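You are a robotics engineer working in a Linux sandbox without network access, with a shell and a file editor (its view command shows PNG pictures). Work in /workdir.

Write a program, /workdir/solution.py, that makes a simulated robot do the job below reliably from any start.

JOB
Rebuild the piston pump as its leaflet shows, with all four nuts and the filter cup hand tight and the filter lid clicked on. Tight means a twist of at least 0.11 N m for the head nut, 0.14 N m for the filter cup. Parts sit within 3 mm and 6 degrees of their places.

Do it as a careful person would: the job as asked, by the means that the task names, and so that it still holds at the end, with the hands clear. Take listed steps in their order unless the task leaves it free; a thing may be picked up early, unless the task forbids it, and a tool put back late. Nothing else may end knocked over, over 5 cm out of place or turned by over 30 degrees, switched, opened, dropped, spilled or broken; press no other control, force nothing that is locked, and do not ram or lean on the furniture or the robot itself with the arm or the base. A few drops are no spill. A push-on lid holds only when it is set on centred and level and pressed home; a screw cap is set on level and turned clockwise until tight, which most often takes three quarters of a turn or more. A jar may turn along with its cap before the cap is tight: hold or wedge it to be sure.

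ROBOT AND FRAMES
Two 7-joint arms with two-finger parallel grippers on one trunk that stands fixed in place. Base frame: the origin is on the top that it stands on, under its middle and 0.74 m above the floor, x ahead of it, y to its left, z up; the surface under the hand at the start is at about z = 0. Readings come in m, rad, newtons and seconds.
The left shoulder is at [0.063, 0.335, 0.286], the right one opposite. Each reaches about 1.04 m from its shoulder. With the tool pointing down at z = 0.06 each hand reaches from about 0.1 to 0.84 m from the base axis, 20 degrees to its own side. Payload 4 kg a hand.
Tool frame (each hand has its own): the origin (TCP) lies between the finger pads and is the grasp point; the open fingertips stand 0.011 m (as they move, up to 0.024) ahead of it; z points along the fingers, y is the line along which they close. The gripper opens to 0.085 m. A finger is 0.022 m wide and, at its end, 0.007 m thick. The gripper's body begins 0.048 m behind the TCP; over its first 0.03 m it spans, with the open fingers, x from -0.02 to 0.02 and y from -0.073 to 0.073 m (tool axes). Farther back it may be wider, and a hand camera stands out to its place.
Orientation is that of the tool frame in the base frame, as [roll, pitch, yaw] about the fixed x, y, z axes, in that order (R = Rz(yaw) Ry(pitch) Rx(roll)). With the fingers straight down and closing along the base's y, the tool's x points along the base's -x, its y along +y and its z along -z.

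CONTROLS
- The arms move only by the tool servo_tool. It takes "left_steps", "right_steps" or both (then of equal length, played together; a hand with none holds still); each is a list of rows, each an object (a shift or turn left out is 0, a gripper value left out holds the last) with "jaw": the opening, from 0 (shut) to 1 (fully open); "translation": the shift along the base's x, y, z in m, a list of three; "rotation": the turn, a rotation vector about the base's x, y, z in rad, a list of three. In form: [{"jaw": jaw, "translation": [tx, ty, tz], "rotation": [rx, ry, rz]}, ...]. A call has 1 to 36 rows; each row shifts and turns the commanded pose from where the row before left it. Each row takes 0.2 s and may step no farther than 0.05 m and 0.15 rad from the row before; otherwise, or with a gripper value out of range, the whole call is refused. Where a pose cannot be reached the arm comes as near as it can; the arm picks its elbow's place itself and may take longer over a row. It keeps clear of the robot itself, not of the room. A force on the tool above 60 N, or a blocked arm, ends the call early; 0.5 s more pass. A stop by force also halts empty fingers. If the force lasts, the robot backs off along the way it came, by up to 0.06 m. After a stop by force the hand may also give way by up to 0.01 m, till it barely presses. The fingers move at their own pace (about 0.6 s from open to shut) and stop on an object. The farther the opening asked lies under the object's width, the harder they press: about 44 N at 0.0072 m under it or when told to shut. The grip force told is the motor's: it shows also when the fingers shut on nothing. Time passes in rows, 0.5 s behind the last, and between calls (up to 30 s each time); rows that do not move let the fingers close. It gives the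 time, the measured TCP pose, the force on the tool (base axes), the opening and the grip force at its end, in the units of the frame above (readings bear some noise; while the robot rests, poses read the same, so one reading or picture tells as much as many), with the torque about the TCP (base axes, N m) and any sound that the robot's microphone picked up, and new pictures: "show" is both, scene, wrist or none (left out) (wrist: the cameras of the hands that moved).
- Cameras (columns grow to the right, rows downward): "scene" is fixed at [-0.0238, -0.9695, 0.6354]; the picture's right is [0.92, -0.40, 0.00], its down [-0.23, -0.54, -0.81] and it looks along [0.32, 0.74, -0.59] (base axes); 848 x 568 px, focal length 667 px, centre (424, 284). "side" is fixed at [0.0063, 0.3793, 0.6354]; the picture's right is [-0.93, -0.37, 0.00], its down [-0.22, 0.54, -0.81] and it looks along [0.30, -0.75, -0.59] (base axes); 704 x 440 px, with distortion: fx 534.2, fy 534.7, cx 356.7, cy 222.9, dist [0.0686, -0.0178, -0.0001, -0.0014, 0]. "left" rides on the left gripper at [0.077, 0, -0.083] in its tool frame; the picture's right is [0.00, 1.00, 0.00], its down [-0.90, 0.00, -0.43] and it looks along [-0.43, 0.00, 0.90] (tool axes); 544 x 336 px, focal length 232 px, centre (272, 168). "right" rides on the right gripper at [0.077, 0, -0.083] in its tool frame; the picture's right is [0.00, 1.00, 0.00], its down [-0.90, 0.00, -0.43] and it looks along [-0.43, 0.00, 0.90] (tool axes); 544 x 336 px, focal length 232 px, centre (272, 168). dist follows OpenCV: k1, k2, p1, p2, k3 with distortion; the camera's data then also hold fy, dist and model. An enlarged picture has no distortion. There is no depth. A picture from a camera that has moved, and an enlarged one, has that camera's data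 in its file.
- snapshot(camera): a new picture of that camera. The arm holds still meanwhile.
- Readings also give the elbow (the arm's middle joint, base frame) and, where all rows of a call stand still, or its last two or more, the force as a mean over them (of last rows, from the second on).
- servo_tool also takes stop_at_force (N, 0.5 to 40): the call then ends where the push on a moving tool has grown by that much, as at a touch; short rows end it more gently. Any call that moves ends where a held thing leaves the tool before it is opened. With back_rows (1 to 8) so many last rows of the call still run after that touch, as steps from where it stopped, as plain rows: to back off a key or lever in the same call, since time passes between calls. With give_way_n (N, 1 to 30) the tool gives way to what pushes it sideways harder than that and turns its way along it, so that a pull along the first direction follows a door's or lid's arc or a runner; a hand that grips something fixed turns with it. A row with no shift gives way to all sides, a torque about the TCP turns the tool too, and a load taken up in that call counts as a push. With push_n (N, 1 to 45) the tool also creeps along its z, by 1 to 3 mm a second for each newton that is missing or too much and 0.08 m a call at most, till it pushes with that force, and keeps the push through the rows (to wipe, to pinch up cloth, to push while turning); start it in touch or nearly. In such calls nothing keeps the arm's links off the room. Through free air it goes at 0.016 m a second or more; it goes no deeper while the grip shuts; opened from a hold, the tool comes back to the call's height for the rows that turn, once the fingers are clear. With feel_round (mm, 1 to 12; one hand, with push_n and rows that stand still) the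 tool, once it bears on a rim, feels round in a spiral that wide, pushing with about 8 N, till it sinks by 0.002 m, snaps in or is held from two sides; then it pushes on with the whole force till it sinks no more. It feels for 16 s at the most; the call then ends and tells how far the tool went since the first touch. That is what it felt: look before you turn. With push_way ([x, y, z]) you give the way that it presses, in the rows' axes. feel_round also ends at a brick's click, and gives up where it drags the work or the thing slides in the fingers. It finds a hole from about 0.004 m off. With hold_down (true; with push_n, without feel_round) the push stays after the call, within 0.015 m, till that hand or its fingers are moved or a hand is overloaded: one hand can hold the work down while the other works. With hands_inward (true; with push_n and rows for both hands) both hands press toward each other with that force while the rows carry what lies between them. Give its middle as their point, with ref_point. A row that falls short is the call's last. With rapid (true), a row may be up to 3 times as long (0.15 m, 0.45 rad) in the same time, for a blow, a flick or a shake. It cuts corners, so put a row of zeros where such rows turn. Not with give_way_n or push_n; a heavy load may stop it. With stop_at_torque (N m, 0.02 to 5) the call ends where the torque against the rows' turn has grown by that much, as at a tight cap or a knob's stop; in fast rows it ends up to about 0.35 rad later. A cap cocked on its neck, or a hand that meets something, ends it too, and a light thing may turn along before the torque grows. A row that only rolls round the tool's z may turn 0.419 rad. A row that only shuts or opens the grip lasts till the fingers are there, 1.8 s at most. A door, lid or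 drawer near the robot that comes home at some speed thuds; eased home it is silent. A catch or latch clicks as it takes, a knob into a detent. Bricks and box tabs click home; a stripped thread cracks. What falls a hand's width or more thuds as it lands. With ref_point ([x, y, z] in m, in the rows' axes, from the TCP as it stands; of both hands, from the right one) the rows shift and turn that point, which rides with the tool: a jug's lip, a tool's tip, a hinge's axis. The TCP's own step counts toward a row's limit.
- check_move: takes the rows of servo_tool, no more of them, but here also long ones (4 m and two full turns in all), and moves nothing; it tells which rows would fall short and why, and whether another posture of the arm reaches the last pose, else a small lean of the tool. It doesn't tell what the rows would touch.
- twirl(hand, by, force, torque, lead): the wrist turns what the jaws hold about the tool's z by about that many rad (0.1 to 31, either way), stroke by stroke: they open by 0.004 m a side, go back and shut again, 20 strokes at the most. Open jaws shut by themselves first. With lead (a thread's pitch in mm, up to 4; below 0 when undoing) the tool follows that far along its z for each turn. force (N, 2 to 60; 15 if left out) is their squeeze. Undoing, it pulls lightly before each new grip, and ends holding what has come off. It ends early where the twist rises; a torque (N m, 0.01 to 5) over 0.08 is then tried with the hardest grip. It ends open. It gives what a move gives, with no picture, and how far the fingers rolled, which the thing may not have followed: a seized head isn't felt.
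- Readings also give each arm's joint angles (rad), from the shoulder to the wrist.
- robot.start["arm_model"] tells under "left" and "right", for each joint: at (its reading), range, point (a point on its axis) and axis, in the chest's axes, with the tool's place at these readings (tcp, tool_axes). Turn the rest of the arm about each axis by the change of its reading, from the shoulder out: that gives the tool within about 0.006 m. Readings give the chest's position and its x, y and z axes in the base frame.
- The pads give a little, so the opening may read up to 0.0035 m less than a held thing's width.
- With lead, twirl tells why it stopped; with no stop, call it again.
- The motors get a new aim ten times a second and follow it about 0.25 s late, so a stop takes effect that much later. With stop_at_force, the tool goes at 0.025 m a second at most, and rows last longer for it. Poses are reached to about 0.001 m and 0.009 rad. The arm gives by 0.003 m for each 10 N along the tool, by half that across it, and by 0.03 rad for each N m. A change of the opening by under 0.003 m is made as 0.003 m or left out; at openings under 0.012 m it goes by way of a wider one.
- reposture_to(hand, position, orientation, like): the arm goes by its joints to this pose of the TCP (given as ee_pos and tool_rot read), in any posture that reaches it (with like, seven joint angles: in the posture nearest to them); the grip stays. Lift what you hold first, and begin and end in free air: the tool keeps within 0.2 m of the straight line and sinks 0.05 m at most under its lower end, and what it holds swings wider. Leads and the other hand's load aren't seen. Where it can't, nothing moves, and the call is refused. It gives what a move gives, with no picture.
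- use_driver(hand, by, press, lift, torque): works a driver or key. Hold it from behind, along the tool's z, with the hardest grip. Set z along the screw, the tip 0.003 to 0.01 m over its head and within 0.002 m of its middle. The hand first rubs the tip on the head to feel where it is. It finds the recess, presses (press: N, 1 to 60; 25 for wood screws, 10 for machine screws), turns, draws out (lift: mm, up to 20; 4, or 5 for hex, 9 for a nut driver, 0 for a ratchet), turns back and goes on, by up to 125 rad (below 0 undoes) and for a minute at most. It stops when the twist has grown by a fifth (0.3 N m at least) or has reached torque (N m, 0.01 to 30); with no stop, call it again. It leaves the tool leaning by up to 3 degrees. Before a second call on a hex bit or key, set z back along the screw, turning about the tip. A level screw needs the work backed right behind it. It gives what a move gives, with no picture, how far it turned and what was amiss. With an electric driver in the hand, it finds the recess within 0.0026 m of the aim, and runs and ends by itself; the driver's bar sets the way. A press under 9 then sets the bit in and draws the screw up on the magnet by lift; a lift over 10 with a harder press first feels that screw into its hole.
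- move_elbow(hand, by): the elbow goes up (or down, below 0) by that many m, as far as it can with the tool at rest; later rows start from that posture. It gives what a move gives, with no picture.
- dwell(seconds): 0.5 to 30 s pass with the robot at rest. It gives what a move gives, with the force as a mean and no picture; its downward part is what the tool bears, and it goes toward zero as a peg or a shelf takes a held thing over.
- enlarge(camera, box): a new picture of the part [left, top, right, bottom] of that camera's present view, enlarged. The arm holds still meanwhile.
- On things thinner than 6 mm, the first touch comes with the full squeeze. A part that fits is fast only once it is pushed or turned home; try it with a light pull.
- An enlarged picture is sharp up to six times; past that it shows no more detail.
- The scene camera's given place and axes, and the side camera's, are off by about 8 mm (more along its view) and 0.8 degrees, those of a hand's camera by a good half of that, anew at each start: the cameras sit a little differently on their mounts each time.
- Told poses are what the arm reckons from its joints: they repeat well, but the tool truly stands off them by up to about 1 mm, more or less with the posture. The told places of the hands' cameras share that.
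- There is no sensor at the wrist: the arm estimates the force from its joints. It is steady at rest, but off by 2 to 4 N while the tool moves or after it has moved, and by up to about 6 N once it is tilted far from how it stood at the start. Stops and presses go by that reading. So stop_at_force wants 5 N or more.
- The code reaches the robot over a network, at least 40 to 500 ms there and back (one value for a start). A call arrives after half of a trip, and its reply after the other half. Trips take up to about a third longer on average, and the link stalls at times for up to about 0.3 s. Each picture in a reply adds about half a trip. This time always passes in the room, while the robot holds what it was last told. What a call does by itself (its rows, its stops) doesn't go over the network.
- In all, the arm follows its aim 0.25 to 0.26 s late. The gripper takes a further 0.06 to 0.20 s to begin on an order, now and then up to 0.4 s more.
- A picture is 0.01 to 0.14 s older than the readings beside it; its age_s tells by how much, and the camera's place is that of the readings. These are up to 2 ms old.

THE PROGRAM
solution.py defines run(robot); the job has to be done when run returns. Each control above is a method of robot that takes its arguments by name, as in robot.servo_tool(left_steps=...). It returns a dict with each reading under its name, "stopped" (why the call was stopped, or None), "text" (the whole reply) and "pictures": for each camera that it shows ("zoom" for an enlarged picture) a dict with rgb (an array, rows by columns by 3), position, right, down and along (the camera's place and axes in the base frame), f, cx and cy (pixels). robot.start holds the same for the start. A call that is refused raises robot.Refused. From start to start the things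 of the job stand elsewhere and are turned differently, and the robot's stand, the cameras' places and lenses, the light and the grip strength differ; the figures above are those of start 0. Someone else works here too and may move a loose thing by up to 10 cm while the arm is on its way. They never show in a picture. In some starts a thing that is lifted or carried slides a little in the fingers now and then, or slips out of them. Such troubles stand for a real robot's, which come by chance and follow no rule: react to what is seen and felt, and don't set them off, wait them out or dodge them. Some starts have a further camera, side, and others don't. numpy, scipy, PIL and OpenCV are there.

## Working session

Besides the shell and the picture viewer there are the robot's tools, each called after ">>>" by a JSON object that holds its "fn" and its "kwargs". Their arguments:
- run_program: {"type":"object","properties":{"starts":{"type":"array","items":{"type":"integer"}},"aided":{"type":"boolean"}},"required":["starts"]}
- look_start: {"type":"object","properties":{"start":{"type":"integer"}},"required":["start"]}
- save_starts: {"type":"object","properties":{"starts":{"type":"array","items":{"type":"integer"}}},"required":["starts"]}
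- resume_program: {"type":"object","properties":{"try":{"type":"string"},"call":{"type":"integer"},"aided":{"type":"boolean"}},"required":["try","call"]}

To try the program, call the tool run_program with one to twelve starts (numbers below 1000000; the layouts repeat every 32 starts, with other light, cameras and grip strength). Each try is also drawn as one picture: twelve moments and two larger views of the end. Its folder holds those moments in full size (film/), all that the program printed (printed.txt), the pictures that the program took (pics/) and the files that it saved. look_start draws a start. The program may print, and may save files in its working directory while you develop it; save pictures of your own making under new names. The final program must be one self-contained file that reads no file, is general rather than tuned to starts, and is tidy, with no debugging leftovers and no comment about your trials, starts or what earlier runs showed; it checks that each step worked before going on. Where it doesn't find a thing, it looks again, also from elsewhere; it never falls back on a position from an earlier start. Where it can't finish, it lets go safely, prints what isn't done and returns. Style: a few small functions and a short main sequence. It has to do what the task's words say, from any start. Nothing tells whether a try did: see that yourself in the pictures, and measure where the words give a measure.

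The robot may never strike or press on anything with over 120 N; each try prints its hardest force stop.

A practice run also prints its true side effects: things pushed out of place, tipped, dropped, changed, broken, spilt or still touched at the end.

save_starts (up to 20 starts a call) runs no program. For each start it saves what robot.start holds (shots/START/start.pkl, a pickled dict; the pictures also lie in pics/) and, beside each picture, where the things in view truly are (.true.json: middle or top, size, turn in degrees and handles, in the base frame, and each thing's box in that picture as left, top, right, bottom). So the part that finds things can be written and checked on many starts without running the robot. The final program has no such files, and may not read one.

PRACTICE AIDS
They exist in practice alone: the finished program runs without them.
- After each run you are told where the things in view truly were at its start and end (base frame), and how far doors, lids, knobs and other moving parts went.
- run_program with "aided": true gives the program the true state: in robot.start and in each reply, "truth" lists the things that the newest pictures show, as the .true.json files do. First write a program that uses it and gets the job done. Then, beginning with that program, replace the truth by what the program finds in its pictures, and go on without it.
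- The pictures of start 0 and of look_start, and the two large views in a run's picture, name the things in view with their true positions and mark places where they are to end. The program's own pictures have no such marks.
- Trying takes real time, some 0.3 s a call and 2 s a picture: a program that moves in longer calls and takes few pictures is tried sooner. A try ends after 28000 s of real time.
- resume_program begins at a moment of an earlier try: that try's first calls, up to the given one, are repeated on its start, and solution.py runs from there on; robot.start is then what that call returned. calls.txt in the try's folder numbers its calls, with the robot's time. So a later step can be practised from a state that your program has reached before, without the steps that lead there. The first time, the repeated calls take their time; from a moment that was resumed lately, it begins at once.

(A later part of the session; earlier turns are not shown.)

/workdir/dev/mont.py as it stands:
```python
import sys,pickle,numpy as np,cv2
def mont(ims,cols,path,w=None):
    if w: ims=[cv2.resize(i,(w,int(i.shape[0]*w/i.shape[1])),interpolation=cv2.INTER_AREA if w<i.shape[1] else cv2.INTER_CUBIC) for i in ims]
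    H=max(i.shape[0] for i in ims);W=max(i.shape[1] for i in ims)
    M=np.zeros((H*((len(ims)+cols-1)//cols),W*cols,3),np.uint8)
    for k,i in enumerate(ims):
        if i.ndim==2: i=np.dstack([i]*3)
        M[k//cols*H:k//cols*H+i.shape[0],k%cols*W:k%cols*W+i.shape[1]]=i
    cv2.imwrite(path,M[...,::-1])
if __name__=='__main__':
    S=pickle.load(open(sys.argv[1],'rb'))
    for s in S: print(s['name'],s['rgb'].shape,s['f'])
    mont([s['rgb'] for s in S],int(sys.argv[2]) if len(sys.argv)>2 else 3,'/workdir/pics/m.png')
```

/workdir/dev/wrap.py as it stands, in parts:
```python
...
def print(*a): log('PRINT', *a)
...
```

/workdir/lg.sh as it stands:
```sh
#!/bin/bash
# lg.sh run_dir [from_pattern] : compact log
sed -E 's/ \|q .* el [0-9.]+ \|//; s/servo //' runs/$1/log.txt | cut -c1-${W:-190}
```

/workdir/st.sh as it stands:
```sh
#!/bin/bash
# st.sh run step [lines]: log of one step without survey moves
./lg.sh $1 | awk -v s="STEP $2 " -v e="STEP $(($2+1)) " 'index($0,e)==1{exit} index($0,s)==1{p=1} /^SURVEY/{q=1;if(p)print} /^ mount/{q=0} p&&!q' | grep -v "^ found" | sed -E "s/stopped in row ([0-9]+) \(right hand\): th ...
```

>>> {"fn": "run_program", "kwargs": {"starts": [1000,1001,1002,1003,1004,1005,1006,1007,1008,1009,1010,1011]}}

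```text
start 1000: the program ran to its end; ended at 1137 s after 627 calls; force stops 0; side effects: none; picture: runs/048_start1000/film.png
truly, at the start (base frame, m): finned cylinder middle [0.085, -0.128, 0.022], turned 171.0 degrees; piston middle [0.155, 0.006, 0.033], turned 84.0 degrees; valve plate middle [0.409, 0.037, 0.016], turned -107.0 degrees; disc valve middle [0.378, -0.077, 0.008], turned -19.0 degrees; disc valve middle [0.445, -0.224, 0.008], turned -123.0 degrees; cylinder head middle [0.205, 0.143, 0.018], turned 143.0 degrees; pleated filter middle [0.419, -0.129, 0.013], turned 100.0 degrees; head nut middle [0.177, -0.147, 0.008], turned -118.0 degrees; head nut middle [0.388, -0.275, 0.008], turned 122.0 degrees; head nut middle [0.137, -0.248, 0.008], turned -164.0 degrees; head nut middle [0.225, -0.38, 0.008], turned -71.0 degrees; filter cup middle [0.352, -0.203, 0.015], turned 87.0 degrees; filter lid middle [0.324, -0.327, 0.009], turned -26.0 degrees; pump leaflet middle [0.568, -0.067, 0.133], turned -90.0 degrees; short plate rest middle [0.409, 0.037, 0.006], turned -107.0 degrees; pump crankcase middle [0.288, -0.055, 0.067], turned -90.0 degrees
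truly, at the end (base frame, m): finned cylinder middle [0.28, -0.056, 0.072], turned -90.0 degrees; piston middle [0.28, -0.056, 0.057], turned 69.0 degrees; valve plate middle [0.28, -0.055, 0.098], turned -90.0 degrees; disc valve middle [0.28, -0.067, 0.106], turned 75.0 degrees; disc valve middle [0.28, -0.044, 0.106], turned -111.0 degrees; cylinder head middle [0.28, -0.055, 0.119], turned 90.0 degrees; pleated filter middle [0.28, -0.055, 0.152], turned 56.0 degrees; head nut middle [0.261, -0.025, 0.13], turned -152.0 degrees; head nut middle [0.299, -0.025, 0.13], turned -158.0 degrees; head nut middle [0.261, -0.085, 0.13], turned -101.0 degrees; head nut middle [0.299, -0.085, 0.13], turned 27.0 degrees; filter cup middle [0.28, -0.055, 0.143], turned 170.0 degrees; filter lid middle [0.28, -0.055, 0.162], turned 22.0 degrees; pump crankcase middle [0.288, -0.055, 0.067], turned -90.0 degrees; short plate rest middle [0.409, 0.037, 0.006], turned -107.0 degrees; pump leaflet middle [0.568, -0.067, 0.133], turned -90.0 degrees
truly, parts that move: door turns from 0 (shut) to 100 (open) degrees: 0 at the start, 0 to 0 on the way, 0 at the end
Trouble: the disc valve is not where it was seen.

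start 1001: the program ran to its end; ended at 1166 s after 625 calls; force stops 0; side effects: none; picture: runs/048_start1001/film.png
truly, at the start (base frame, m): finned cylinder middle [0.171, -0.041, 0.022], turned 148.0 degrees; piston middle [0.251, 0.086, 0.033], turned 170.0 degrees; valve plate middle [0.434, 0.008, 0.016], turned -64.0 degrees; disc valve middle [0.32, -0.464, 0.008], turned -80.0 degrees; disc valve middle [0.314, -0.008, 0.008], turned 17.0 degrees; cylinder head middle [0.189, -0.177, 0.018], turned 123.0 degrees; pleated filter middle [0.446, -0.291, 0.013], turned 54.0 degrees; head nut middle [0.213, -0.256, 0.008], turned -100.0 degrees; head nut middle [0.327, -0.345, 0.008], turned -158.0 degrees; head nut middle [0.267, -0.455, 0.019], turned -120.0 degrees; head nut middle [0.149, -0.418, 0.008], turned -128.0 degrees; filter cup middle [0.47, -0.409, 0.015], turned 15.0 degrees; filter lid middle [0.388, -0.432, 0.009], turned -76.0 degrees; pump leaflet middle [0.601, -0.123, 0.133], turned -88.0 degrees; short plate rest middle [0.434, 0.008, 0.006], turned -64.0 degrees; pump crankcase middle [0.338, -0.155, 0.067], turned -90.0 degrees
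truly, at the end (base frame, m): finned cylinder middle [0.33, -0.155, 0.072], turned 90.0 degrees; piston middle [0.331, -0.155, 0.057], turned 144.0 degrees; valve plate middle [0.33, -0.156, 0.098], turned -90.0 degrees; disc valve middle [0.33, -0.145, 0.106], turned 7.0 degrees; disc valve middle [0.33, -0.167, 0.106], turned -51.0 degrees; cylinder head middle [0.33, -0.156, 0.119], turned 90.0 degrees; pleated filter middle [0.331, -0.154, 0.152], turned 10.0 degrees; head nut middle [0.311, -0.125, 0.13], turned -40.0 degrees; head nut middle [0.311, -0.185, 0.13], turned -106.0 degrees; head nut middle [0.349, -0.125, 0.13], turned -45.0 degrees; head nut middle [0.349, -0.185, 0.13], turned -158.0 degrees; filter cup middle [0.33, -0.156, 0.143], turned 129.0 degrees; filter lid middle [0.33, -0.156, 0.162], turned -31.0 degrees; pump crankcase middle [0.338, -0.155, 0.067], turned -90.0 degrees; pump leaflet middle [0.601, -0.123, 0.133], turned -88.0 degrees; short plate rest middle [0.434, 0.008, 0.006], turned -64.0 degrees
truly, parts that move: light switch rocker turns from -7 (shut) to 7 (open) degrees: 7 at the start, 7 to 7 on the way, 7 at the end
Trouble: the disc valve is not where it was seen.

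start 1002: the program ran to its end; ended at 1288 s after 623 calls; force stops 0; side effects: none; picture: runs/048_start1002/film.png
truly, at the start (base frame, m): finned cylinder middle [0.137, -0.017, 0.022], turned 93.0 degrees; piston middle [0.447, 0.031, 0.033], turned -125.0 degrees; valve plate middle [0.377, 0.052, 0.016], turned -90.0 degrees; disc valve middle [0.324, 0.011, 0.008], turned -114.0 degrees; disc valve middle [0.3, -0.194, 0.008], turned -177.0 degrees; cylinder head middle [0.094, 0.101, 0.018], turned -62.0 degrees; pleated filter middle [0.084, -0.202, 0.013], turned 97.0 degrees; head nut middle [0.129, -0.099, 0.008], turned 148.0 degrees; head nut middle [0.195, -0.063, 0.008], turned -13.0 degrees; head nut middle [0.209, -0.127, 0.008], turned 173.0 degrees; head nut middle [0.484, -0.232, 0.008], turned 93.0 degrees; filter cup middle [0.444, -0.062, 0.015], turned -93.0 degrees; filter lid middle [0.463, -0.362, 0.009], turned 74.0 degrees; pump leaflet middle [0.614, -0.105, 0.133], turned -90.0 degrees; pump crankcase middle [0.338, -0.105, 0.067], turned -90.0 degrees; short plate rest middle [0.377, 0.052, 0.006], turned -90.0 degrees
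truly, at the end (base frame, m): finned cylinder middle [0.331, -0.105, 0.072], turned 90.0 degrees; piston middle [0.331, -0.105, 0.057], turned -124.0 degrees; valve plate middle [0.331, -0.105, 0.098], turned -90.0 degrees; disc valve middle [0.331, -0.117, 0.106], turned 170.0 degrees; disc valve middle [0.331, -0.093, 0.106], turned -179.0 degrees; cylinder head middle [0.331, -0.105, 0.119], turned -90.0 degrees; pleated filter middle [0.33, -0.104, 0.152], turned 107.0 degrees; head nut middle [0.349, -0.075, 0.13], turned 136.0 degrees; head nut middle [0.311, -0.075, 0.13], turned -39.0 degrees; head nut middle [0.311, -0.135, 0.13], turned 133.0 degrees; head nut middle [0.349, -0.135, 0.13], turned -158.0 degrees; filter cup middle [0.331, -0.105, 0.143], turned -27.0 degrees; filter lid middle [0.331, -0.105, 0.162], turned 124.0 degrees; pump crankcase middle [0.338, -0.105, 0.067], turned -90.0 degrees; short plate rest middle [0.377, 0.052, 0.006], turned -90.0 degrees; pump leaflet middle [0.614, -0.105, 0.133], turned -90.0 degrees
truly, parts that move: light switch rocker turns from -7 (shut) to 7 (open) degrees: 7 at the start, 7 to 7 on the way, 7 at the end

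start 1003: the program ran to its end; ended at 1333 s after 679 calls; force stops 0; side effects: none; picture: runs/048_start1003/film.png
truly, at the start (base frame, m): finned cylinder middle [0.404, -0.096, 0.022], turned 71.0 degrees; piston middle [0.301, 0.123, 0.033], turned -7.0 degrees; valve plate middle [0.218, 0.088, 0.016], turned -61.0 degrees; disc valve middle [0.117, -0.208, 0.008], turned -170.0 degrees; disc valve middle [0.098, -0.034, 0.008], turned 159.0 degrees; cylinder head middle [0.185, -0.117, 0.018], turned -90.0 degrees; pleated filter middle [0.255, -0.365, 0.013], turned 50.0 degrees; head nut middle [0.417, -0.28, 0.008], turned 120.0 degrees; head nut middle [0.111, -0.161, 0.008], turned -93.0 degrees; head nut middle [0.145, -0.045, 0.008], turned 15.0 degrees; head nut middle [0.187, -0.384, 0.008], turned 150.0 degrees; filter cup middle [0.347, -0.219, 0.015], turned -83.0 degrees; filter lid middle [0.369, -0.335, 0.009], turned 179.0 degrees; pump leaflet middle [0.564, -0.055, 0.133], turned -90.0 degrees; pump crankcase middle [0.288, -0.055, 0.067], turned -90.0 degrees
truly, at the end (base frame, m): finned cylinder middle [0.28, -0.056, 0.072], turned 90.0 degrees; piston middle [0.28, -0.055, 0.057], turned -23.0 degrees; valve plate middle [0.281, -0.055, 0.098], turned -90.0 degrees; disc valve middle [0.28, -0.043, 0.106], turned -145.0 degrees; disc valve middle [0.281, -0.067, 0.106], turned -104.0 degrees; cylinder head middle [0.28, -0.055, 0.119], turned -90.0 degrees; pleated filter middle [0.28, -0.054, 0.152], turned 165.0 degrees; head nut middle [0.261, -0.085, 0.13], turned 80.0 degrees; head nut middle [0.261, -0.025, 0.13], turned -91.0 degrees; head nut middle [0.299, -0.085, 0.13], turned -154.0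 degrees; head nut middle [0.299, -0.025, 0.13], turned -157.0 degrees; filter cup middle [0.28, -0.055, 0.143], turned 10.0 degrees; filter lid middle [0.28, -0.055, 0.162], turned -123.0 degrees; pump crankcase middle [0.288, -0.055, 0.067], turned -90.0 degrees; short plate rest middle [0.218, 0.088, 0.006], turned -61.0 degrees; pump leaflet middle [0.564, -0.055, 0.133], turned -90.0 degrees
Trouble: the head nut is not where it was seen.

start 1004: the program ran to its end; ended at 1142 s after 553 calls; force stops 0; side effects: none; picture: runs/048_start1004/film.png
truly, at the start (base frame, m): finned cylinder middle [0.209, -0.127, 0.022], turned -167.0 degrees; piston middle [0.497, 0.059, 0.033], turned -138.0 degrees; valve plate middle [0.394, -0.05, 0.016], turned -92.0 degrees; disc valve middle [0.481, -0.132, 0.008], turned -161.0 degrees; disc valve middle [0.411, -0.373, 0.008], turned 78.0 degrees; cylinder head middle [0.095, -0.079, 0.018], turned 56.0 degrees; pleated filter middle [0.598, -0.476, 0.013], turned -6.0 degrees; head nut middle [0.466, -0.39, 0.008], turned 152.0 degrees; head nut middle [0.286, -0.3, 0.008], turned -83.0 degrees; head nut middle [0.472, -0.297, 0.008], turned 154.0 degrees; head nut middle [0.358, -0.344, 0.008], turned 104.0 degrees; filter cup middle [0.198, -0.243, 0.015], turned 144.0 degrees; filter lid middle [0.369, -0.468, 0.009], turned -86.0 degrees; pump leaflet middle [0.607, -0.206, 0.133], turned -91.0 degrees; short plate rest middle [0.394, -0.05, 0.006], turned -92.0 degrees; piston block middle [0.461, 0.072, 0.016], turned -115.0 degrees
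truly, at the end (base frame, m): finned cylinder middle [0.331, -0.206, 0.072], turned 90.0 degrees; piston middle [0.331, -0.205, 0.057], turned -153.0 degrees; valve plate middle [0.331, -0.206, 0.098], turned -90.0 degrees; disc valve middle [0.331, -0.195, 0.106], turned 122.0 degrees; disc valve middle [0.33, -0.217, 0.106], turned 102.0 degrees; cylinder head middle [0.33, -0.206, 0.119], turned 90.0 degrees; pleated filter middle [0.33, -0.205, 0.152], turned -15.0 degrees; head nut middle [0.349, -0.235, 0.13], turned 101.0 degrees; head nut middle [0.349, -0.175, 0.13], turned -144.0 degrees; head nut middle [0.311, -0.235, 0.13], turned -148.0 degrees; head nut middle [0.311, -0.175, 0.13], turned 161.0 degrees; filter cup middle [0.33, -0.206, 0.143], turned -177.0 degrees; filter lid middle [0.33, -0.206, 0.162], turned -40.0 degrees; pump crankcase middle [0.338, -0.205, 0.067], turned -90.0 degrees; short plate rest middle [0.394, -0.05, 0.006], turned -92.0 degrees; pump leaflet middle [0.607, -0.206, 0.133], turned -91.0 degrees
truly, parts that move: light switch rocker turns from -7 (shut) to 7 (open) degrees: 7 at the start, 7 to 7 on the way, 7 at the end

start 1005: the program ran to its end; ended at 1317 s after 589 calls; force stops 0; side effects: none; picture: runs/048_start1005/film.png
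truly, at the start (base frame, m): finned cylinder middle [0.198, 0.133, 0.022], turned 9.0 degrees; piston middle [0.293, 0.137, 0.033], turned -165.0 degrees; valve plate middle [0.402, 0.041, 0.016], turned -107.0 degrees; disc valve middle [0.305, -0.383, 0.019], turned -128.0 degrees; disc valve middle [0.311, -0.331, 0.019], turned 90.0 degrees; cylinder head middle [0.113, -0.02, 0.018], turned -14.0 degrees; pleated filter middle [0.219, -0.199, 0.013], turned -84.0 degrees; head nut middle [0.473, -0.216, 0.008], turned -86.0 degrees; head nut middle [0.208, -0.397, 0.008], turned 88.0 degrees; head nut middle [0.267, 0.034, 0.008], turned -170.0 degrees; head nut middle [0.234, -0.341, 0.008], turned 165.0 degrees; filter cup middle [0.171, -0.109, 0.015], turned -46.0 degrees; filter lid middle [0.447, -0.326, 0.009], turned -115.0 degrees; pump leaflet middle [0.61, -0.109, 0.133], turned -89.0 degrees; pump crankcase middle [0.338, -0.105, 0.067], turned -90.0 degrees; short plate rest middle [0.402, 0.041, 0.006], turned -107.0 degrees
truly, at the end (base frame, m): finned cylinder middle [0.331, -0.104, 0.072], turned -90.0 degrees; piston middle [0.33, -0.104, 0.057], turned 169.0 degrees; valve plate middle [0.331, -0.105, 0.098], turned -90.0 degrees; disc valve middle [0.331, -0.116, 0.106], turned -74.0 degrees; disc valve middle [0.331, -0.093, 0.106], turned 140.0 degrees; cylinder head middle [0.331, -0.105, 0.119], turned -90.0 degrees; pleated filter middle [0.331, -0.104, 0.152], turned 7.0 degrees; head nut middle [0.349, -0.135, 0.13], turned -91.0 degrees; head nut middle [0.311, -0.075, 0.13], turned 152.0 degrees; head nut middle [0.311, -0.135, 0.13], turned -156.0 degrees; head nut middle [0.349, -0.075, 0.13], turned -154.0 degrees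; filter cup middle [0.331, -0.105, 0.143], turned -8.0 degrees; filter lid middle [0.331, -0.105, 0.162], turned -71.0 degrees; pump crankcase middle [0.338, -0.105, 0.067], turned -90.0 degrees; short plate rest middle [0.402, 0.041, 0.006], turned -107.0 degrees; pump leaflet middle [0.61, -0.109, 0.133], turned -89.0 degrees
truly, parts that move: light switch rocker turns from -7 (shut) to 7 (open) degrees: 7 at the start, 7 to 7 on the way, 7 at the end

start 1006: the program ran to its end; ended at 1618 s after 865 calls; force stops 0; side effects: none; picture: runs/048_start1006/film.png
truly, at the start (base frame, m): finned cylinder middle [0.145, 0.028, 0.022], turned 28.0 degrees; piston middle [0.225, 0.226, 0.033], turned -104.0 degrees; valve plate middle [0.338, 0.083, 0.016], turned -113.0 degrees; disc valve middle [0.33, -0.15, 0.008], turned -63.0 degrees; disc valve middle [0.186, -0.131, 0.008], turned 113.0 degrees; cylinder head middle [0.248, 0.132, 0.018], turned 94.0 degrees; pleated filter middle [0.424, -0.21, 0.013], turned -94.0 degrees; head nut middle [0.44, -0.267, 0.008], turned -109.0 degrees; head nut middle [0.395, -0.305, 0.008], turned -97.0 degrees; head nut middle [0.279, -0.292, 0.007], turned 88.0 degrees; head nut middle [0.408, -0.095, 0.008], turned -8.0 degrees; filter cup middle [-0.013, -0.243, 0.015], turned -105.0 degrees; filter lid middle [0.327, -0.321, 0.009], turned -54.0 degrees; pump leaflet middle [0.554, 0.048, 0.133], turned -92.0 degrees; light switch rocker middle [0.686, -0.25, 0.453], turned to 7.0 degrees (shut -7.0, open 7.0); pump crankcase middle [0.288, -0.055, 0.067], turned -90.0 degrees
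truly, at the end (base frame, m): finned cylinder middle [0.281, -0.055, 0.072], turned 90.0 degrees; piston middle [0.28, -0.056, 0.057], turned -126.0 degrees; valve plate middle [0.28, -0.055, 0.098], turned -90.0 degrees; disc valve middle [0.28, -0.043, 0.106], turned -100.0 degrees; disc valve middle [0.28, -0.066, 0.106], turned 120.0 degrees; cylinder head middle [0.28, -0.055, 0.119], turned 90.0 degrees; pleated filter middle [0.28, -0.055, 0.152], turned 15.0 degrees; head nut middle [0.299, -0.085, 0.13], turned -146.0 degrees; head nut middle [0.261, -0.085, 0.13], turned -94.0 degrees; head nut middle [0.299, -0.025, 0.13], turned 31.0 degrees; head nut middle [0.261, -0.025, 0.13], turned -27.0 degrees; filter cup middle [0.28, -0.055, 0.143], turned 109.0 degrees; filter lid middle [0.28, -0.055, 0.162], turned 3.0 degrees; pump crankcase middle [0.288, -0.055, 0.067], turned -90.0 degrees; short plate rest middle [0.356, 0.1, 0.006], turned -113.0 degrees; pegged nut block middle [0.206, -0.24, 0.009], turned -89.0 degrees
truly, parts that move: light switch rocker turns from -7 (shut) to 7 (open) degrees: 7 at the start, 7 to 7 on the way, 7 at the end
Trouble: the finned cylinder left the fingers.
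Trouble: the cylinder head left the fingers.
Trouble: the head nut left the fingers.
Trouble: the head nut is not where it was seen.

start 1007: the program ran to its end; ended at 1402 s after 705 calls; force stops 0; side effects: none; picture: runs/048_start1007/film.png
truly, at the start (base frame, m): finned cylinder middle [0.219, 0.023, 0.022], turned -171.0 degrees; piston middle [0.219, 0.119, 0.033], turned 96.0 degrees; valve plate middle [0.425, 0.034, 0.016], turned -56.0 degrees; disc valve middle [0.488, -0.254, 0.008], turned -159.0 degrees; disc valve middle [0.314, -0.404, 0.008], turned -40.0 degrees; cylinder head middle [0.184, -0.106, 0.018], turned -101.0 degrees; pleated filter middle [0.49, -0.42, 0.013], turned -7.0 degrees; head nut middle [0.196, -0.206, 0.008], turned 55.0 degrees; head nut middle [0.27, -0.198, 0.008], turned -97.0 degrees; head nut middle [0.48, -0.359, 0.008], turned 68.0 degrees; head nut middle [0.373, -0.313, 0.008], turned 53.0 degrees; filter cup middle [0.463, -0.102, 0.015], turned -140.0 degrees; filter lid middle [0.399, -0.379, 0.009], turned 94.0 degrees; pump leaflet middle [0.614, -0.105, 0.133], turned -90.0 degrees; pump crankcase middle [0.338, -0.105, 0.067], turned -90.0 degrees; short plate rest middle [0.425, 0.034, 0.006], turned -56.0 degrees
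truly, at the end (base frame, m): finned cylinder middle [0.33, -0.105, 0.072], turned 90.0 degrees; piston middle [0.33, -0.105, 0.057], turned 67.0 degrees; valve plate middle [0.331, -0.104, 0.098], turned 90.0 degrees; disc valve middle [0.33, -0.116, 0.106], turned 132.0 degrees; disc valve middle [0.33, -0.092, 0.106], turned 19.0 degrees; cylinder head middle [0.331, -0.104, 0.119], turned -90.0 degrees; pleated filter middle [0.33, -0.104, 0.152], turned 143.0 degrees; head nut middle [0.349, -0.135, 0.13], turned 97.0 degrees; head nut middle [0.311, -0.135, 0.13], turned -147.0 degrees; head nut middle [0.349, -0.075, 0.13], turned 153.0 degrees; head nut middle [0.311, -0.075, 0.13], turned 98.0 degrees; filter cup middle [0.331, -0.104, 0.143], turned -72.0 degrees; filter lid middle [0.33, -0.104, 0.163], turned 139.0 degrees; pump crankcase middle [0.338, -0.105, 0.067], turned -90.0 degrees; pump leaflet middle [0.614, -0.105, 0.133], turned -90.0 degrees; pegged nut block middle [0.275, -0.283, 0.009], turned -89.0 degrees
truly, parts that move: light switch rocker turns from -7 (shut) to 7 (open) degrees: 7 at the start, 7 to 7 on the way, 7 at the end
Trouble: the valve plate left the fingers.
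Trouble: the valve plate is not where it was seen.
Trouble: the head nut left the fingers.

start 1008: the program ran to its end; ended at 1196 s after 613 calls; force stops 0; side effects: none; picture: runs/048_start1008/film.png
truly, at the start (base frame, m): finned cylinder middle [0.116, -0.049, 0.022], turned 21.0 degrees; piston middle [0.568, 0.16, 0.033], turned -145.0 degrees; valve plate middle [0.403, 0.044, 0.016], turned -119.0 degrees; disc valve middle [0.174, 0.073, 0.008], turned 69.0 degrees; disc valve middle [0.217, -0.407, 0.008], turned 30.0 degrees; cylinder head middle [0.278, 0.074, 0.018], turned -62.0 degrees; pleated filter middle [0.46, -0.375, 0.013], turned 179.0 degrees; head nut middle [0.22, -0.127, 0.008], turned 125.0 degrees; head nut middle [0.455, -0.325, 0.008], turned 151.0 degrees; head nut middle [0.453, -0.058, 0.008], turned -118.0 degrees; head nut middle [0.319, -0.227, 0.008], turned -103.0 degrees; filter cup middle [0.155, -0.15, 0.015], turned 49.0 degrees; filter lid middle [0.447, -0.256, 0.009], turned -65.0 degrees; pump leaflet middle [0.604, -0.102, 0.133], turned -90.0 degrees; short plate rest middle [0.403, 0.044, 0.006], turned -119.0 degrees; pump crankcase middle [0.338, -0.105, 0.067], turned -90.0 degrees
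truly, at the end (base frame, m): finned cylinder middle [0.33, -0.105, 0.072], turned -90.0 degrees; piston middle [0.33, -0.106, 0.057], turned -130.0 degrees; valve plate middle [0.331, -0.105, 0.098], turned -90.0 degrees; disc valve middle [0.331, -0.116, 0.106], turned 41.0 degrees; disc valve middle [0.331, -0.093, 0.106], turned 168.0 degrees; cylinder head middle [0.33, -0.105, 0.119], turned -90.0 degrees; pleated filter middle [0.33, -0.104, 0.152], turned -45.0 degrees; head nut middle [0.311, -0.135, 0.13], turned 90.0 degrees; head nut middle [0.349, -0.135, 0.13], turned 159.0 degrees; head nut middle [0.311, -0.075, 0.13], turned -82.0 degrees; head nut middle [0.349, -0.075, 0.13], turned -40.0 degrees; filter cup middle [0.33, -0.105, 0.143], turned 100.0 degrees; filter lid middle [0.33, -0.105, 0.162], turned -6.0 degrees; pump crankcase middle [0.338, -0.105, 0.067], turned -90.0 degrees; short plate rest middle [0.403, 0.044, 0.006], turned -119.0 degrees; pump leaflet middle [0.604, -0.102, 0.133], turned -90.0 degrees
truly, parts that move: light switch rocker turns from -7 (shut) to 7 (open) degrees: 7 at the start, 7 to 7 on the way, 7 at the end
Trouble: the finned cylinder is not where it was seen.

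start 1009: the program ran to its end; ended at 1141 s after 582 calls; force stops 0; side effects: none; picture: runs/048_start1009/film.png
truly, at the start (base frame, m): finned cylinder middle [0.245, -0.069, 0.022], turned -90.0 degrees; piston middle [0.222, 0.038, 0.033], turned 60.0 degrees; valve plate middle [0.351, -0.074, 0.016], turned -96.0 degrees; disc valve middle [0.251, -0.193, 0.008], turned 162.0 degrees; disc valve middle [0.148, -0.409, 0.008], turned 129.0 degrees; cylinder head middle [0.127, -0.178, 0.018], turned -134.0 degrees; pleated filter middle [0.441, -0.368, 0.013], turned -33.0 degrees; head nut middle [0.183, -0.288, 0.008], turned -1.0 degrees; head nut middle [0.341, -0.332, 0.008], turned 94.0 degrees; head nut middle [0.34, -0.477, 0.008], turned 135.0 degrees; head nut middle [0.151, -0.484, 0.008], turned -9.0 degrees; filter cup middle [0.463, -0.265, 0.015], turned 27.0 degrees; filter lid middle [0.433, -0.504, 0.009], turned 90.0 degrees; short plate rest middle [0.351, -0.074, 0.006], turned -96.0 degrees; pump crankcase middle [0.338, -0.205, 0.067], turned -90.0 degrees; piston block middle [0.395, 0.057, 0.016], turned -90.0 degrees
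truly, at the end (base frame, m): finned cylinder middle [0.331, -0.204, 0.072], turned -90.0 degrees; piston middle [0.331, -0.204, 0.057], turned 8.0 degrees; valve plate middle [0.33, -0.204, 0.098], turned -90.0 degrees; disc valve middle [0.331, -0.215, 0.106], turned 97.0 degrees; disc valve middle [0.331, -0.192, 0.106], turned 122.0 degrees; cylinder head middle [0.33, -0.205, 0.119], turned -91.0 degrees; pleated filter middle [0.331, -0.205, 0.152], turned -76.0 degrees; head nut middle [0.311, -0.175, 0.13], turned -79.0 degrees; head nut middle [0.311, -0.235, 0.13], turned 154.0 degrees; head nut middle [0.349, -0.175, 0.13], turned -143.0 degrees; head nut middle [0.349, -0.235, 0.13], turned 101.0 degrees; filter cup middle [0.33, -0.205, 0.143], turned 91.0 degrees; filter lid middle [0.33, -0.205, 0.162], turned 131.0 degrees; pump crankcase middle [0.338, -0.205, 0.067], turned -90.0 degrees; short plate rest middle [0.351, -0.074, 0.006], turned -96.0 degrees; pump leaflet middle [0.614, -0.205, 0.133], turned -90.0 degrees
truly, parts that move: light switch rocker turns from -7 (shut) to 7 (open) degrees: 7 at the start, 7 to 7 on the way, 7 at the end

start 1010: the program ran to its end; ended at 1247 s after 640 calls; force stops 0; side effects: none; picture: runs/048_start1010/film.png
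truly, at the start (base frame, m): finned cylinder middle [0.201, 0.063, 0.022], turned 0.0 degrees; piston middle [0.382, 0.174, 0.033], turned -123.0 degrees; valve plate middle [0.371, 0.084, 0.016], turned -93.0 degrees; disc valve middle [0.434, -0.038, 0.008], turned 22.0 degrees; disc valve middle [0.439, -0.227, 0.008], turned 24.0 degrees; cylinder head middle [0.259, 0.192, 0.018], turned 110.0 degrees; pleated filter middle [0.12, -0.236, 0.013], turned -159.0 degrees; head nut middle [0.219, -0.108, 0.008], turned 112.0 degrees; head nut middle [0.322, -0.149, 0.008], turned 112.0 degrees; head nut middle [0.48, 0.005, 0.008], turned 136.0 degrees; head nut middle [0.335, -0.255, 0.019], turned 90.0 degrees; filter cup middle [0.131, -0.119, 0.015], turned 83.0 degrees; filter lid middle [0.465, -0.326, 0.009], turned -90.0 degrees; pump leaflet middle [0.607, -0.043, 0.133], turned -89.0 degrees; pegged nut block middle [0.32, -0.267, 0.009], turned -71.0 degrees; short plate rest middle [0.371, 0.084, 0.006], turned -93.0 degrees
truly, at the end (base frame, m): finned cylinder middle [0.33, -0.054, 0.072], turned -90.0 degrees; piston middle [0.33, -0.054, 0.057], turned -137.0 degrees; valve plate middle [0.331, -0.054, 0.098], turned -90.0 degrees; disc valve middle [0.331, -0.042, 0.106], turned 116.0 degrees; disc valve middle [0.331, -0.065, 0.106], turned 51.0 degrees; cylinder head middle [0.33, -0.054, 0.119], turned 90.0 degrees; pleated filter middle [0.33, -0.054, 0.152], turned -172.0 degrees; head nut middle [0.311, -0.025, 0.13], turned 106.0 degrees; head nut middle [0.349, -0.025, 0.13], turned 101.0 degrees; head nut middle [0.349, -0.085, 0.13], turned 44.0 degrees; head nut middle [0.311, -0.085, 0.13], turned 98.0 degrees; filter cup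 middle [0.33, -0.054, 0.143], turned 108.0 degrees; filter lid middle [0.33, -0.054, 0.162], turned -49.0 degrees; pump crankcase middle [0.338, -0.055, 0.067], turned -90.0 degrees; short plate rest middle [0.371, 0.084, 0.006], turned -93.0 degrees; pump leaflet middle [0.607, -0.043, 0.133], turned -89.0 degrees
Trouble: the cylinder head caught on its way down.

start 1011: the program ran to its end; ended at 1197 s after 627 calls; force stops 0; side effects: none; picture: runs/048_start1011/film.png
truly, at the start (base frame, m): finned cylinder middle [0.231, 0.135, 0.022], turned 21.0 degrees; piston middle [0.41, 0.021, 0.033], turned -88.0 degrees; valve plate middle [0.342, 0.026, 0.016], turned -95.0 degrees; disc valve middle [0.414, -0.289, 0.008], turned 140.0 degrees; disc valve middle [0.282, -0.387, 0.008], turned -99.0 degrees; cylinder head middle [0.244, 0.032, 0.018], turned 43.0 degrees; pleated filter middle [0.482, -0.371, 0.013], turned -21.0 degrees; head nut middle [0.382, -0.21, 0.008], turned -140.0 degrees; head nut middle [0.323, -0.409, 0.008], turned 41.0 degrees; head nut middle [0.186, -0.382, 0.008], turned -76.0 degrees; head nut middle [0.185, -0.413, 0.008], turned 15.0 degrees; filter cup middle [0.387, -0.377, 0.015], turned -135.0 degrees; filter lid middle [0.095, -0.182, 0.009], turned 53.0 degrees; pump leaflet middle [0.614, -0.105, 0.133], turned -90.0 degrees; pump crankcase middle [0.338, -0.105, 0.067], turned -90.0 degrees; light switch rocker middle [0.736, -0.3, 0.453], turned to 7.0 degrees (shut -7.0, open 7.0)
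truly, at the end (base frame, m): finned cylinder middle [0.331, -0.105, 0.072], turned 90.0 degrees; piston middle [0.331, -0.105, 0.057], turned -87.0 degrees; valve plate middle [0.331, -0.105, 0.098], turned -90.0 degrees; disc valve middle [0.33, -0.093, 0.106], turned 174.0 degrees; disc valve middle [0.331, -0.116, 0.106], turned 102.0 degrees; cylinder head middle [0.33, -0.105, 0.119], turned 91.0 degrees; pleated filter middle [0.331, -0.104, 0.152], turned 113.0 degrees; head nut middle [0.311, -0.135, 0.13], turned -140.0 degrees; head nut middle [0.311, -0.075, 0.13], turned 107.0 degrees; head nut middle [0.349, -0.135, 0.13], turned -75.0 degrees; head nut middle [0.349, -0.075, 0.13], turned 103.0 degrees; filter cup middle [0.33, -0.105, 0.143], turned -19.0 degrees; filter lid middle [0.33, -0.105, 0.162], turned 70.0 degrees; pump crankcase middle [0.338, -0.105, 0.067], turned -90.0 degrees; short plate rest middle [0.342, 0.027, 0.006], turned -95.0 degrees; pump leaflet middle [0.614, -0.105, 0.133], turned -90.0 degrees
truly, parts that move: light switch rocker turns from -7 (shut) to 7 (open) degrees: 7 at the start, 7 to 7 on the way, 7 at the end
Trouble: the cylinder head is not where it was seen.
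```

```bash
cd /workdir; grep -n "recognise" runs/047_start213/log.txt | head -6 | cut -c1-60; python vv.py 047_213:$(grep "fit [0-9]* recognise" runs/047_start213/log.txt | awk '{print $2}' | sed -n '1p;3p;6p' | paste -sd, ) 3 540 2>&1 | tail -1; cat vv.py | head -12
```

```text
39: fit 2 recognise [190.78   6.78  -0.12] yaw 94.0 tilt [0.
70: fit 13 recognise [490.12 180.06   1.31] yaw 0.8 tilt [0.
94: fit 21 recognise [430.91  40.12  12.07] yaw 61.5 tilt [0
125: fit 32 recognise [ 403.43 -435.74   -0.88] yaw 4.9 tilt
149: fit 40 recognise [ 459.99 -213.55   -0.8 ] yaw 1.8 tilt
178: fit 50 recognise [270.48  94.91   0.19] yaw 96.4 tilt [
"""vv.py run:n,n,... run:n ... [cols]"""
import sys,cv2,glob
sys.path.insert(0,'/workdir/dev')
from mont import mont
ims=[];cols=3;w=None
for a in sys.argv[1:]:
    if ':' not in a:
        if int(a)<20: cols=int(a)
        else: w=int(a)
        continue
    r,ns=a.split(':'); d=glob.glob('/workdir/runs/'+r.replace('_','_start'))[0]
    for n in ns.split(','):
```

View /tmp/m.jpg

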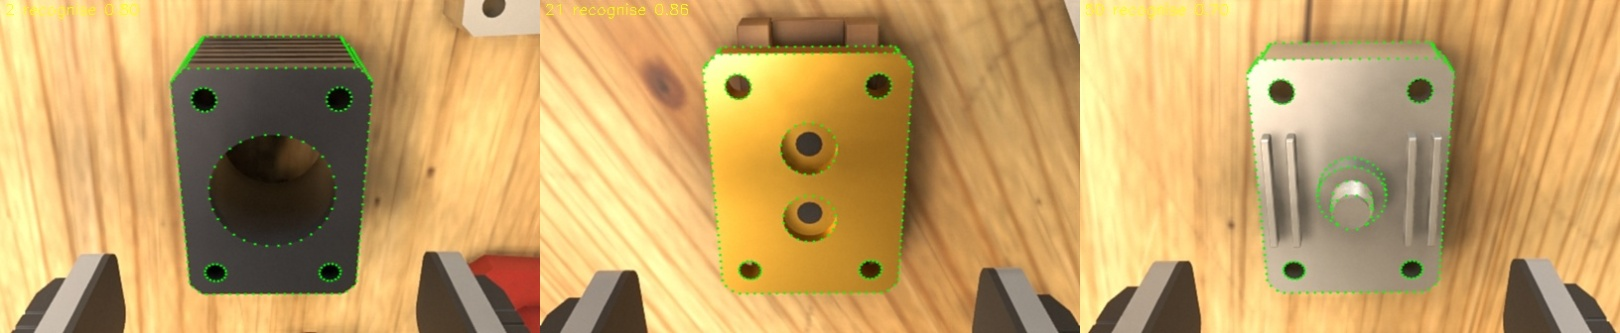

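View /workdir/runs/048_start1007/film.png

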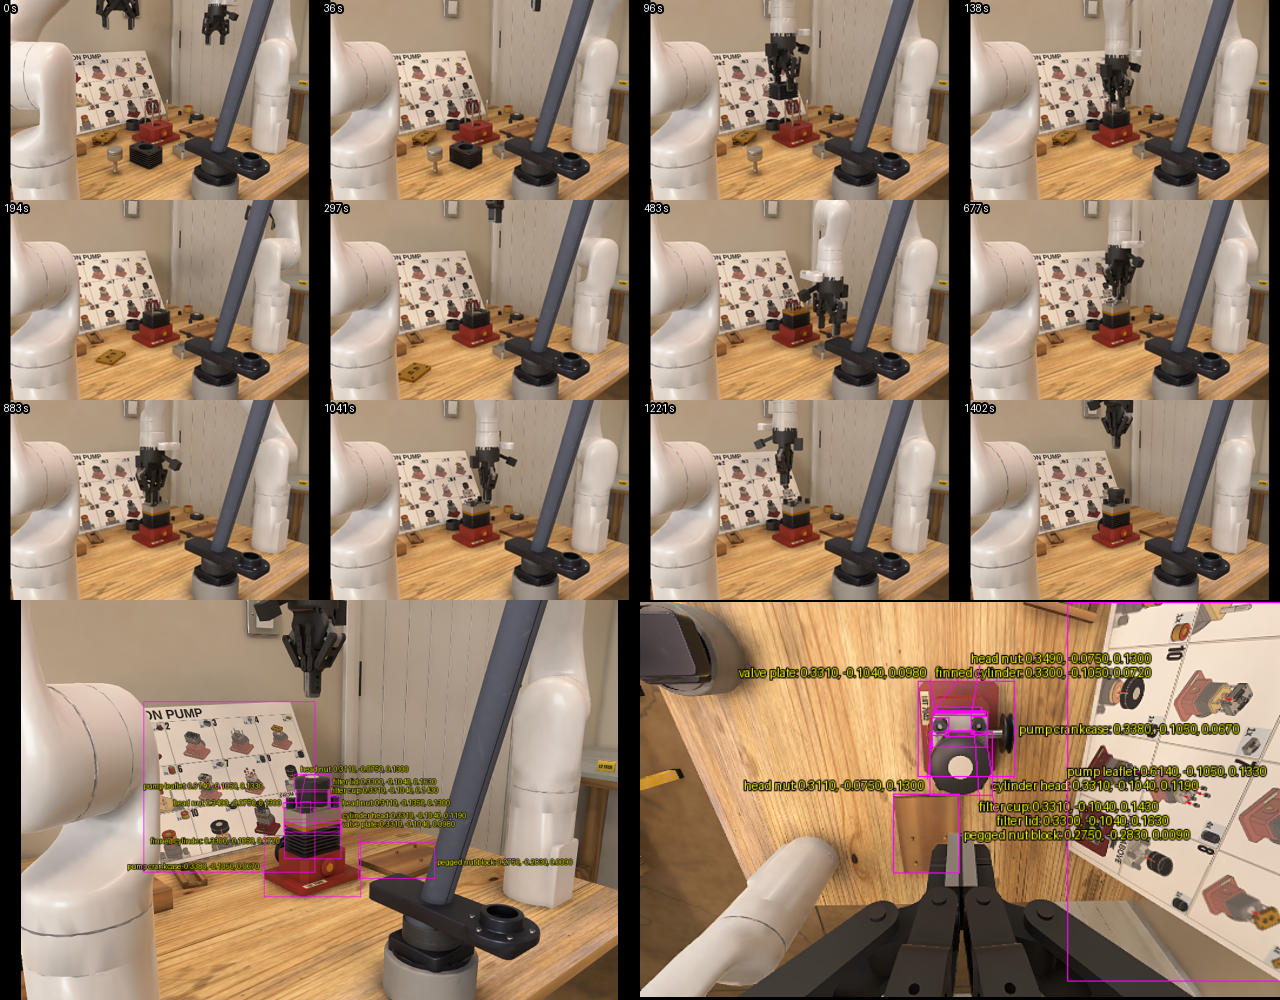

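```bash
cd /workdir; tail -16 runs/048_start1007/calls.txt; cat runs/048_start1007/printed.txt; W=170 ./st.sh 047_start213 12 200 | tail -14; ls runs/048_start1007/pics | tail -6
```

```text
690 1381.0 s enlarge
691 1382.3 s servo_tool
692 1383.9 s servo_tool
693 1384.0 s enlarge
694 1386.7 s servo_tool
695 1388.6 s servo_tool
696 1388.8 s enlarge
697 1390.2 s servo_tool
698 1391.7 s servo_tool
699 1391.8 s enlarge
700 1393.6 s servo_tool
701 1397.9 s servo_tool
702 1399.4 s servo_tool
703 1400.5 s servo_tool
704 1400.8 s enlarge
705 1402.3 s servo_tool
Trouble: the valve plate left the fingers.
Trouble: the valve plate is not where it was seen.
Trouble: the head nut left the fingers.
 fit 128 measure_load [ 330.52 -106.02 153.9 ] yaw -89.7 tilt [-0.04 0.13] score 0.86 off [ 0.03 -0.01 0.09]
 #572 1029.6 2 [ 330.9 -110. 179.1] F [-0.1, 0.1, 2.3] Mz 0.29 w 65.3 0.0
 #573 1030.7 2 [ 330.3 -110.4 238.6] F [1.9, -2.6, 2.3] Mz 0.19 w 65.3 0.1
 #575 1033.8 8 [ 329.5 -106.8 237.2] F [-0.6, -0.4, 4.7] Mz 0.19 w 65.3 0.0
 fit 129 measure_pump [ 330.27 -105.89 -0. ] yaw -89.9 tilt [0. 0.] score 0.64 
 fit 130 seen_on_pump [ 330.7 -105.4 154.29] yaw -90.3 tilt [0. 0.] score 0.85 
 #577 1036.1 1 [ 330.7 -104. 208.1] F [1.2, -2.9, 3.0] Mz 0.21 w 0.0 18.6
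 #578 1040.4 19 sf32 [ 330.9 -104.3 194.8] F [0.6, -2.5, 4.2] Mz 0.34 w 0.0 12.8 heard: snap STOP18 force
 #579 1041.7 4 [ 331.1 -103.9 209.8] F [1.0, -2.1, 0.3] Mz -0.02 w 0.0 19.2
 #580 1042.5 1 [ 331.1 -103.7 238.2] F [0.0, -0.8, 2.4] Mz -0.08 w 0.0 18.5
 fit 131 measure_pump [ 330.17 -106.08 -0. ] yaw -89.8 tilt [0. 0.] score 0.62 
 fit 132 seen_on_pump [ 330.72 -105.8 153.19] yaw -90.8 tilt [0. 0.] score 0.85 
 #582 1043.9 2 [ 331.3 -104.8 319.8] F [1.5, -1.8, 0.8] Mz -0.04 w 0.0 18.5
END real 1756
753_zoom.json
753_zoom.png
756_zoom.json
756_zoom.png
761_zoom.json
761_zoom.png
```

```bash
cd /workdir; cat > solution.py <<'EOF'
def run(robot):
    print([l for l in robot.start["text"].split("\n") if "heard" in l or "stopped" in l], robot.start["right_ee_pos"])
    r = robot.servo_tool(right_steps=[{"translation": [0, 0, 0.02]}] * 4, show="both")
    for t in r.get("truth", []):
        if t["name"] in ("filter lid", "filter cup", "pleated filter"):
            print({k: v for k, v in t.items() if k != "box"})
EOF
```

```text
(no output)
```

>>> {"fn": "resume_program", "kwargs": {"try": "048_start1007", "call": 701, "aided": true}}

```text
start 1007: the program ran to its end; ended at 1400 s after 1 calls; force stops 0; side effects: none; picture: runs/049_start1007/film.png
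truly, at the start (base frame, m): finned cylinder middle [0.219, 0.023, 0.022], turned -171.0 degrees; piston middle [0.219, 0.119, 0.033], turned 96.0 degrees; valve plate middle [0.425, 0.034, 0.016], turned -56.0 degrees; disc valve middle [0.488, -0.254, 0.008], turned -159.0 degrees; disc valve middle [0.314, -0.404, 0.008], turned -40.0 degrees; cylinder head middle [0.184, -0.106, 0.018], turned -101.0 degrees; pleated filter middle [0.49, -0.42, 0.013], turned -7.0 degrees; head nut middle [0.196, -0.206, 0.008], turned 55.0 degrees; head nut middle [0.27, -0.198, 0.008], turned -97.0 degrees; head nut middle [0.48, -0.359, 0.008], turned 68.0 degrees; head nut middle [0.373, -0.313, 0.008], turned 53.0 degrees; filter cup middle [0.463, -0.102, 0.015], turned -140.0 degrees; filter lid middle [0.399, -0.379, 0.009], turned 94.0 degrees; pump leaflet middle [0.614, -0.105, 0.133], turned -90.0 degrees; pump crankcase middle [0.338, -0.105, 0.067], turned -90.0 degrees; short plate rest middle [0.425, 0.034, 0.006], turned -56.0 degrees
truly, at the end (base frame, m): finned cylinder middle [0.33, -0.105, 0.072], turned 90.0 degrees; piston middle [0.33, -0.105, 0.057], turned 67.0 degrees; valve plate middle [0.331, -0.104, 0.098], turned 90.0 degrees; disc valve middle [0.33, -0.116, 0.106], turned 132.0 degrees; disc valve middle [0.33, -0.092, 0.106], turned 19.0 degrees; cylinder head middle [0.331, -0.104, 0.119], turned -90.0 degrees; pleated filter middle [0.33, -0.104, 0.152], turned 143.0 degrees; head nut middle [0.349, -0.135, 0.13], turned 97.0 degrees; head nut middle [0.311, -0.135, 0.13], turned -147.0 degrees; head nut middle [0.349, -0.075, 0.13], turned 153.0 degrees; head nut middle [0.311, -0.075, 0.13], turned 98.0 degrees; filter cup middle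 [0.331, -0.104, 0.143], turned -72.0 degrees; filter lid middle [0.33, -0.104, 0.163], turned 139.0 degrees; pump crankcase middle [0.338, -0.105, 0.067], turned -90.0 degrees; pegged nut block middle [0.275, -0.283, 0.009], turned -89.0 degrees; pump leaflet middle [0.614, -0.105, 0.133], turned -90.0 degrees
truly, parts that move: light switch rocker turns from -7 (shut) to 7 (open) degrees: 7 at the start, 7 to 7 on the way, 7 at the end
['heard: snap', "stopped in row 18 (right hand): the force on the tool changed by as much as was asked; the commanded pose now lies on the row's line, as far along as the tool got"] [0.3293, -0.1032, 0.195]
{'name': 'pleated filter', 'centre': [0.33, -0.104, 0.152], 'size': [0.042, 0.042, 0.026], 'yaw': 143.0, 'tilt': 0, 'foot_top_z': [0.139, 0.165]}
{'name': 'filter cup', 'centre': [0.331, -0.104, 0.143], 'size': [0.05, 0.05, 0.03], 'yaw': -72.0, 'tilt': 0, 'foot_top_z': [0.128, 0.158]}
{'name': 'filter lid', 'centre': [0.33, -0.104, 0.163], 'size': [0.057, 0.057, 0.018], 'yaw': 139.0, 'tilt': 0, 'foot_top_z': [0.154, 0.172]}
```

```bash
cd /workdir; cp final_048.py solution.py
```

```text
(no output)
```

```bash
cd /workdir; cat > solution.py <<'EOF'
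def run(robot):
    def go(dz, n, tag, **k):
        rows = [{"translation": [0, 0, dz / n]} for _ in range(n)]
        if "jaw" in k: rows[0]["jaw"] = k.pop("jaw")
        r = robot.servo_tool(right_steps=rows, show="scene", **k)
        print(tag, [l[:50] for l in r["text"].split("\n") if "heard" in l or "stopped" in l], r["right_ee_pos"], r["right_wrist_force"], r["right_gripper_width"],
              [(t["name"][-4:], t["foot_top_z"]) for t in r.get("truth", []) if t["name"] in ("filter lid", "pump crankcase")])
    go(0.015, 3, "up")
    go(0, 3, "open", jaw=0.85)
    go(-0.034, 8, "down", stop_at_force=8)
    go(0, 3, "grip", jaw=0.55)
    go(0.006, 12, "pull", stop_at_force=5)
    go(0, 3, "open", jaw=0.85)
    go(0.035, 4, "up")
    go(0, 3, "shut", jaw=0)
    go(-0.03, 19, "press", stop_at_force=32)
    go(0.03, 4, "up")
EOF
```

```text
(no output)
```

>>> {"fn": "resume_program", "kwargs": {"try": "048_start1007", "call": 701, "aided": true}}

```text
start 1007: the program ran to its end; ended at 1419 s after 10 calls; force stops 0; side effects: none; picture: runs/050_start1007/film.png
truly, at the start (base frame, m): finned cylinder middle [0.219, 0.023, 0.022], turned -171.0 degrees; piston middle [0.219, 0.119, 0.033], turned 96.0 degrees; valve plate middle [0.425, 0.034, 0.016], turned -56.0 degrees; disc valve middle [0.488, -0.254, 0.008], turned -159.0 degrees; disc valve middle [0.314, -0.404, 0.008], turned -40.0 degrees; cylinder head middle [0.184, -0.106, 0.018], turned -101.0 degrees; pleated filter middle [0.49, -0.42, 0.013], turned -7.0 degrees; head nut middle [0.196, -0.206, 0.008], turned 55.0 degrees; head nut middle [0.27, -0.198, 0.008], turned -97.0 degrees; head nut middle [0.48, -0.359, 0.008], turned 68.0 degrees; head nut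 middle [0.373, -0.313, 0.008], turned 53.0 degrees; filter cup middle [0.463, -0.102, 0.015], turned -140.0 degrees; filter lid middle [0.399, -0.379, 0.009], turned 94.0 degrees; pump leaflet middle [0.614, -0.105, 0.133], turned -90.0 degrees; pump crankcase middle [0.338, -0.105, 0.067], turned -90.0 degrees; short plate rest middle [0.425, 0.034, 0.006], turned -56.0 degrees
truly, at the end (base frame, m): finned cylinder middle [0.33, -0.105, 0.072], turned 90.0 degrees; valve plate middle [0.331, -0.104, 0.098], turned 90.0 degrees; cylinder head middle [0.331, -0.104, 0.119], turned -90.0 degrees; head nut middle [0.349, -0.135, 0.13], turned 97.0 degrees; head nut middle [0.311, -0.135, 0.13], turned -147.0 degrees; head nut middle [0.349, -0.075, 0.13], turned 153.0 degrees; head nut middle [0.311, -0.075, 0.13], turned 98.0 degrees; filter cup middle [0.331, -0.104, 0.143], turned -72.0 degrees; filter lid middle [0.33, -0.104, 0.163], turned 139.0 degrees; pump crankcase middle [0.338, -0.105, 0.067], turned -90.0 degrees; pegged nut block middle [0.275, -0.283, 0.009], turned -89.0 degrees; short plate rest middle [0.459, 0.054, 0.006], turned -14.0 degrees; pump leaflet middle [0.614, -0.105, 0.133], turned -90.0 degrees; piston block middle [0.395, 0.157, 0.016], turned -90.0 degrees; clutch drum middle [0.33, 0.65, 0.026], turned -90.0 degrees; spring bolt middle [0.298, 0.254, 0.018], turned -90.0 degrees
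up [] [0.3292, -0.1035, 0.2102] [-0.5, -0.5, -2.9] 0.0 [(' lid', [0.154, 0.172]), ('case', [0.0, 0.134])]
open [] [0.3291, -0.1034, 0.2098] [-0.5, -0.5, -2.9] 0.0729 [(' lid', [0.154, 0.172]), ('case', [0.0, 0.134])]
down [] [0.3292, -0.1035, 0.176] [-0.9, 1.2, -2.3] 0.0729 [(' lid', [0.154, 0.172]), ('case', [0.0, 0.134])]
grip [] [0.3298, -0.1032, 0.1759] [1.4, 0.3, -1.3] 0.0568 [(' lid', [0.154, 0.172]), ('case', [0.0, 0.134])]
pull ['stopped in row 7 (right hand): the force on the to'] [0.3299, -0.1032, 0.1759] [-1.1, 0.0, -1.6] 0.0568 [(' lid', [0.154, 0.172]), ('case', [0.0, 0.134])]
open [] [0.3299, -0.1032, 0.1759] [-1.1, 0.2, -1.6] 0.0731 [(' lid', [0.154, 0.172]), ('case', [0.0, 0.134])]
up [] [0.3292, -0.1037, 0.2117] [0.3, -1.0, -3.3] 0.0731 [(' lid', [0.154, 0.172]), ('case', [0.0, 0.134])]
shut [] [0.3294, -0.1036, 0.2116] [0.5, -0.9, -3.4] 0.0 [(' lid', [0.154, 0.172]), ('case', [0.0, 0.134])]
press ['stopped in row 19 (right hand): the force on the t'] [0.3295, -0.1033, 0.1951] [0.6, -0.9, 0.8] 0.0 [(' lid', [0.154, 0.172]), ('case', [0.0, 0.134])]
up [] [0.3294, -0.1034, 0.2247] [-0.7, -0.1, -0.6] 0.0 [(' lid', [0.154, 0.172]), ('case', [0.0, 0.134])]
```

```bash
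cd /workdir; cp final_048.py solution.py
```

```text
(no output)
```

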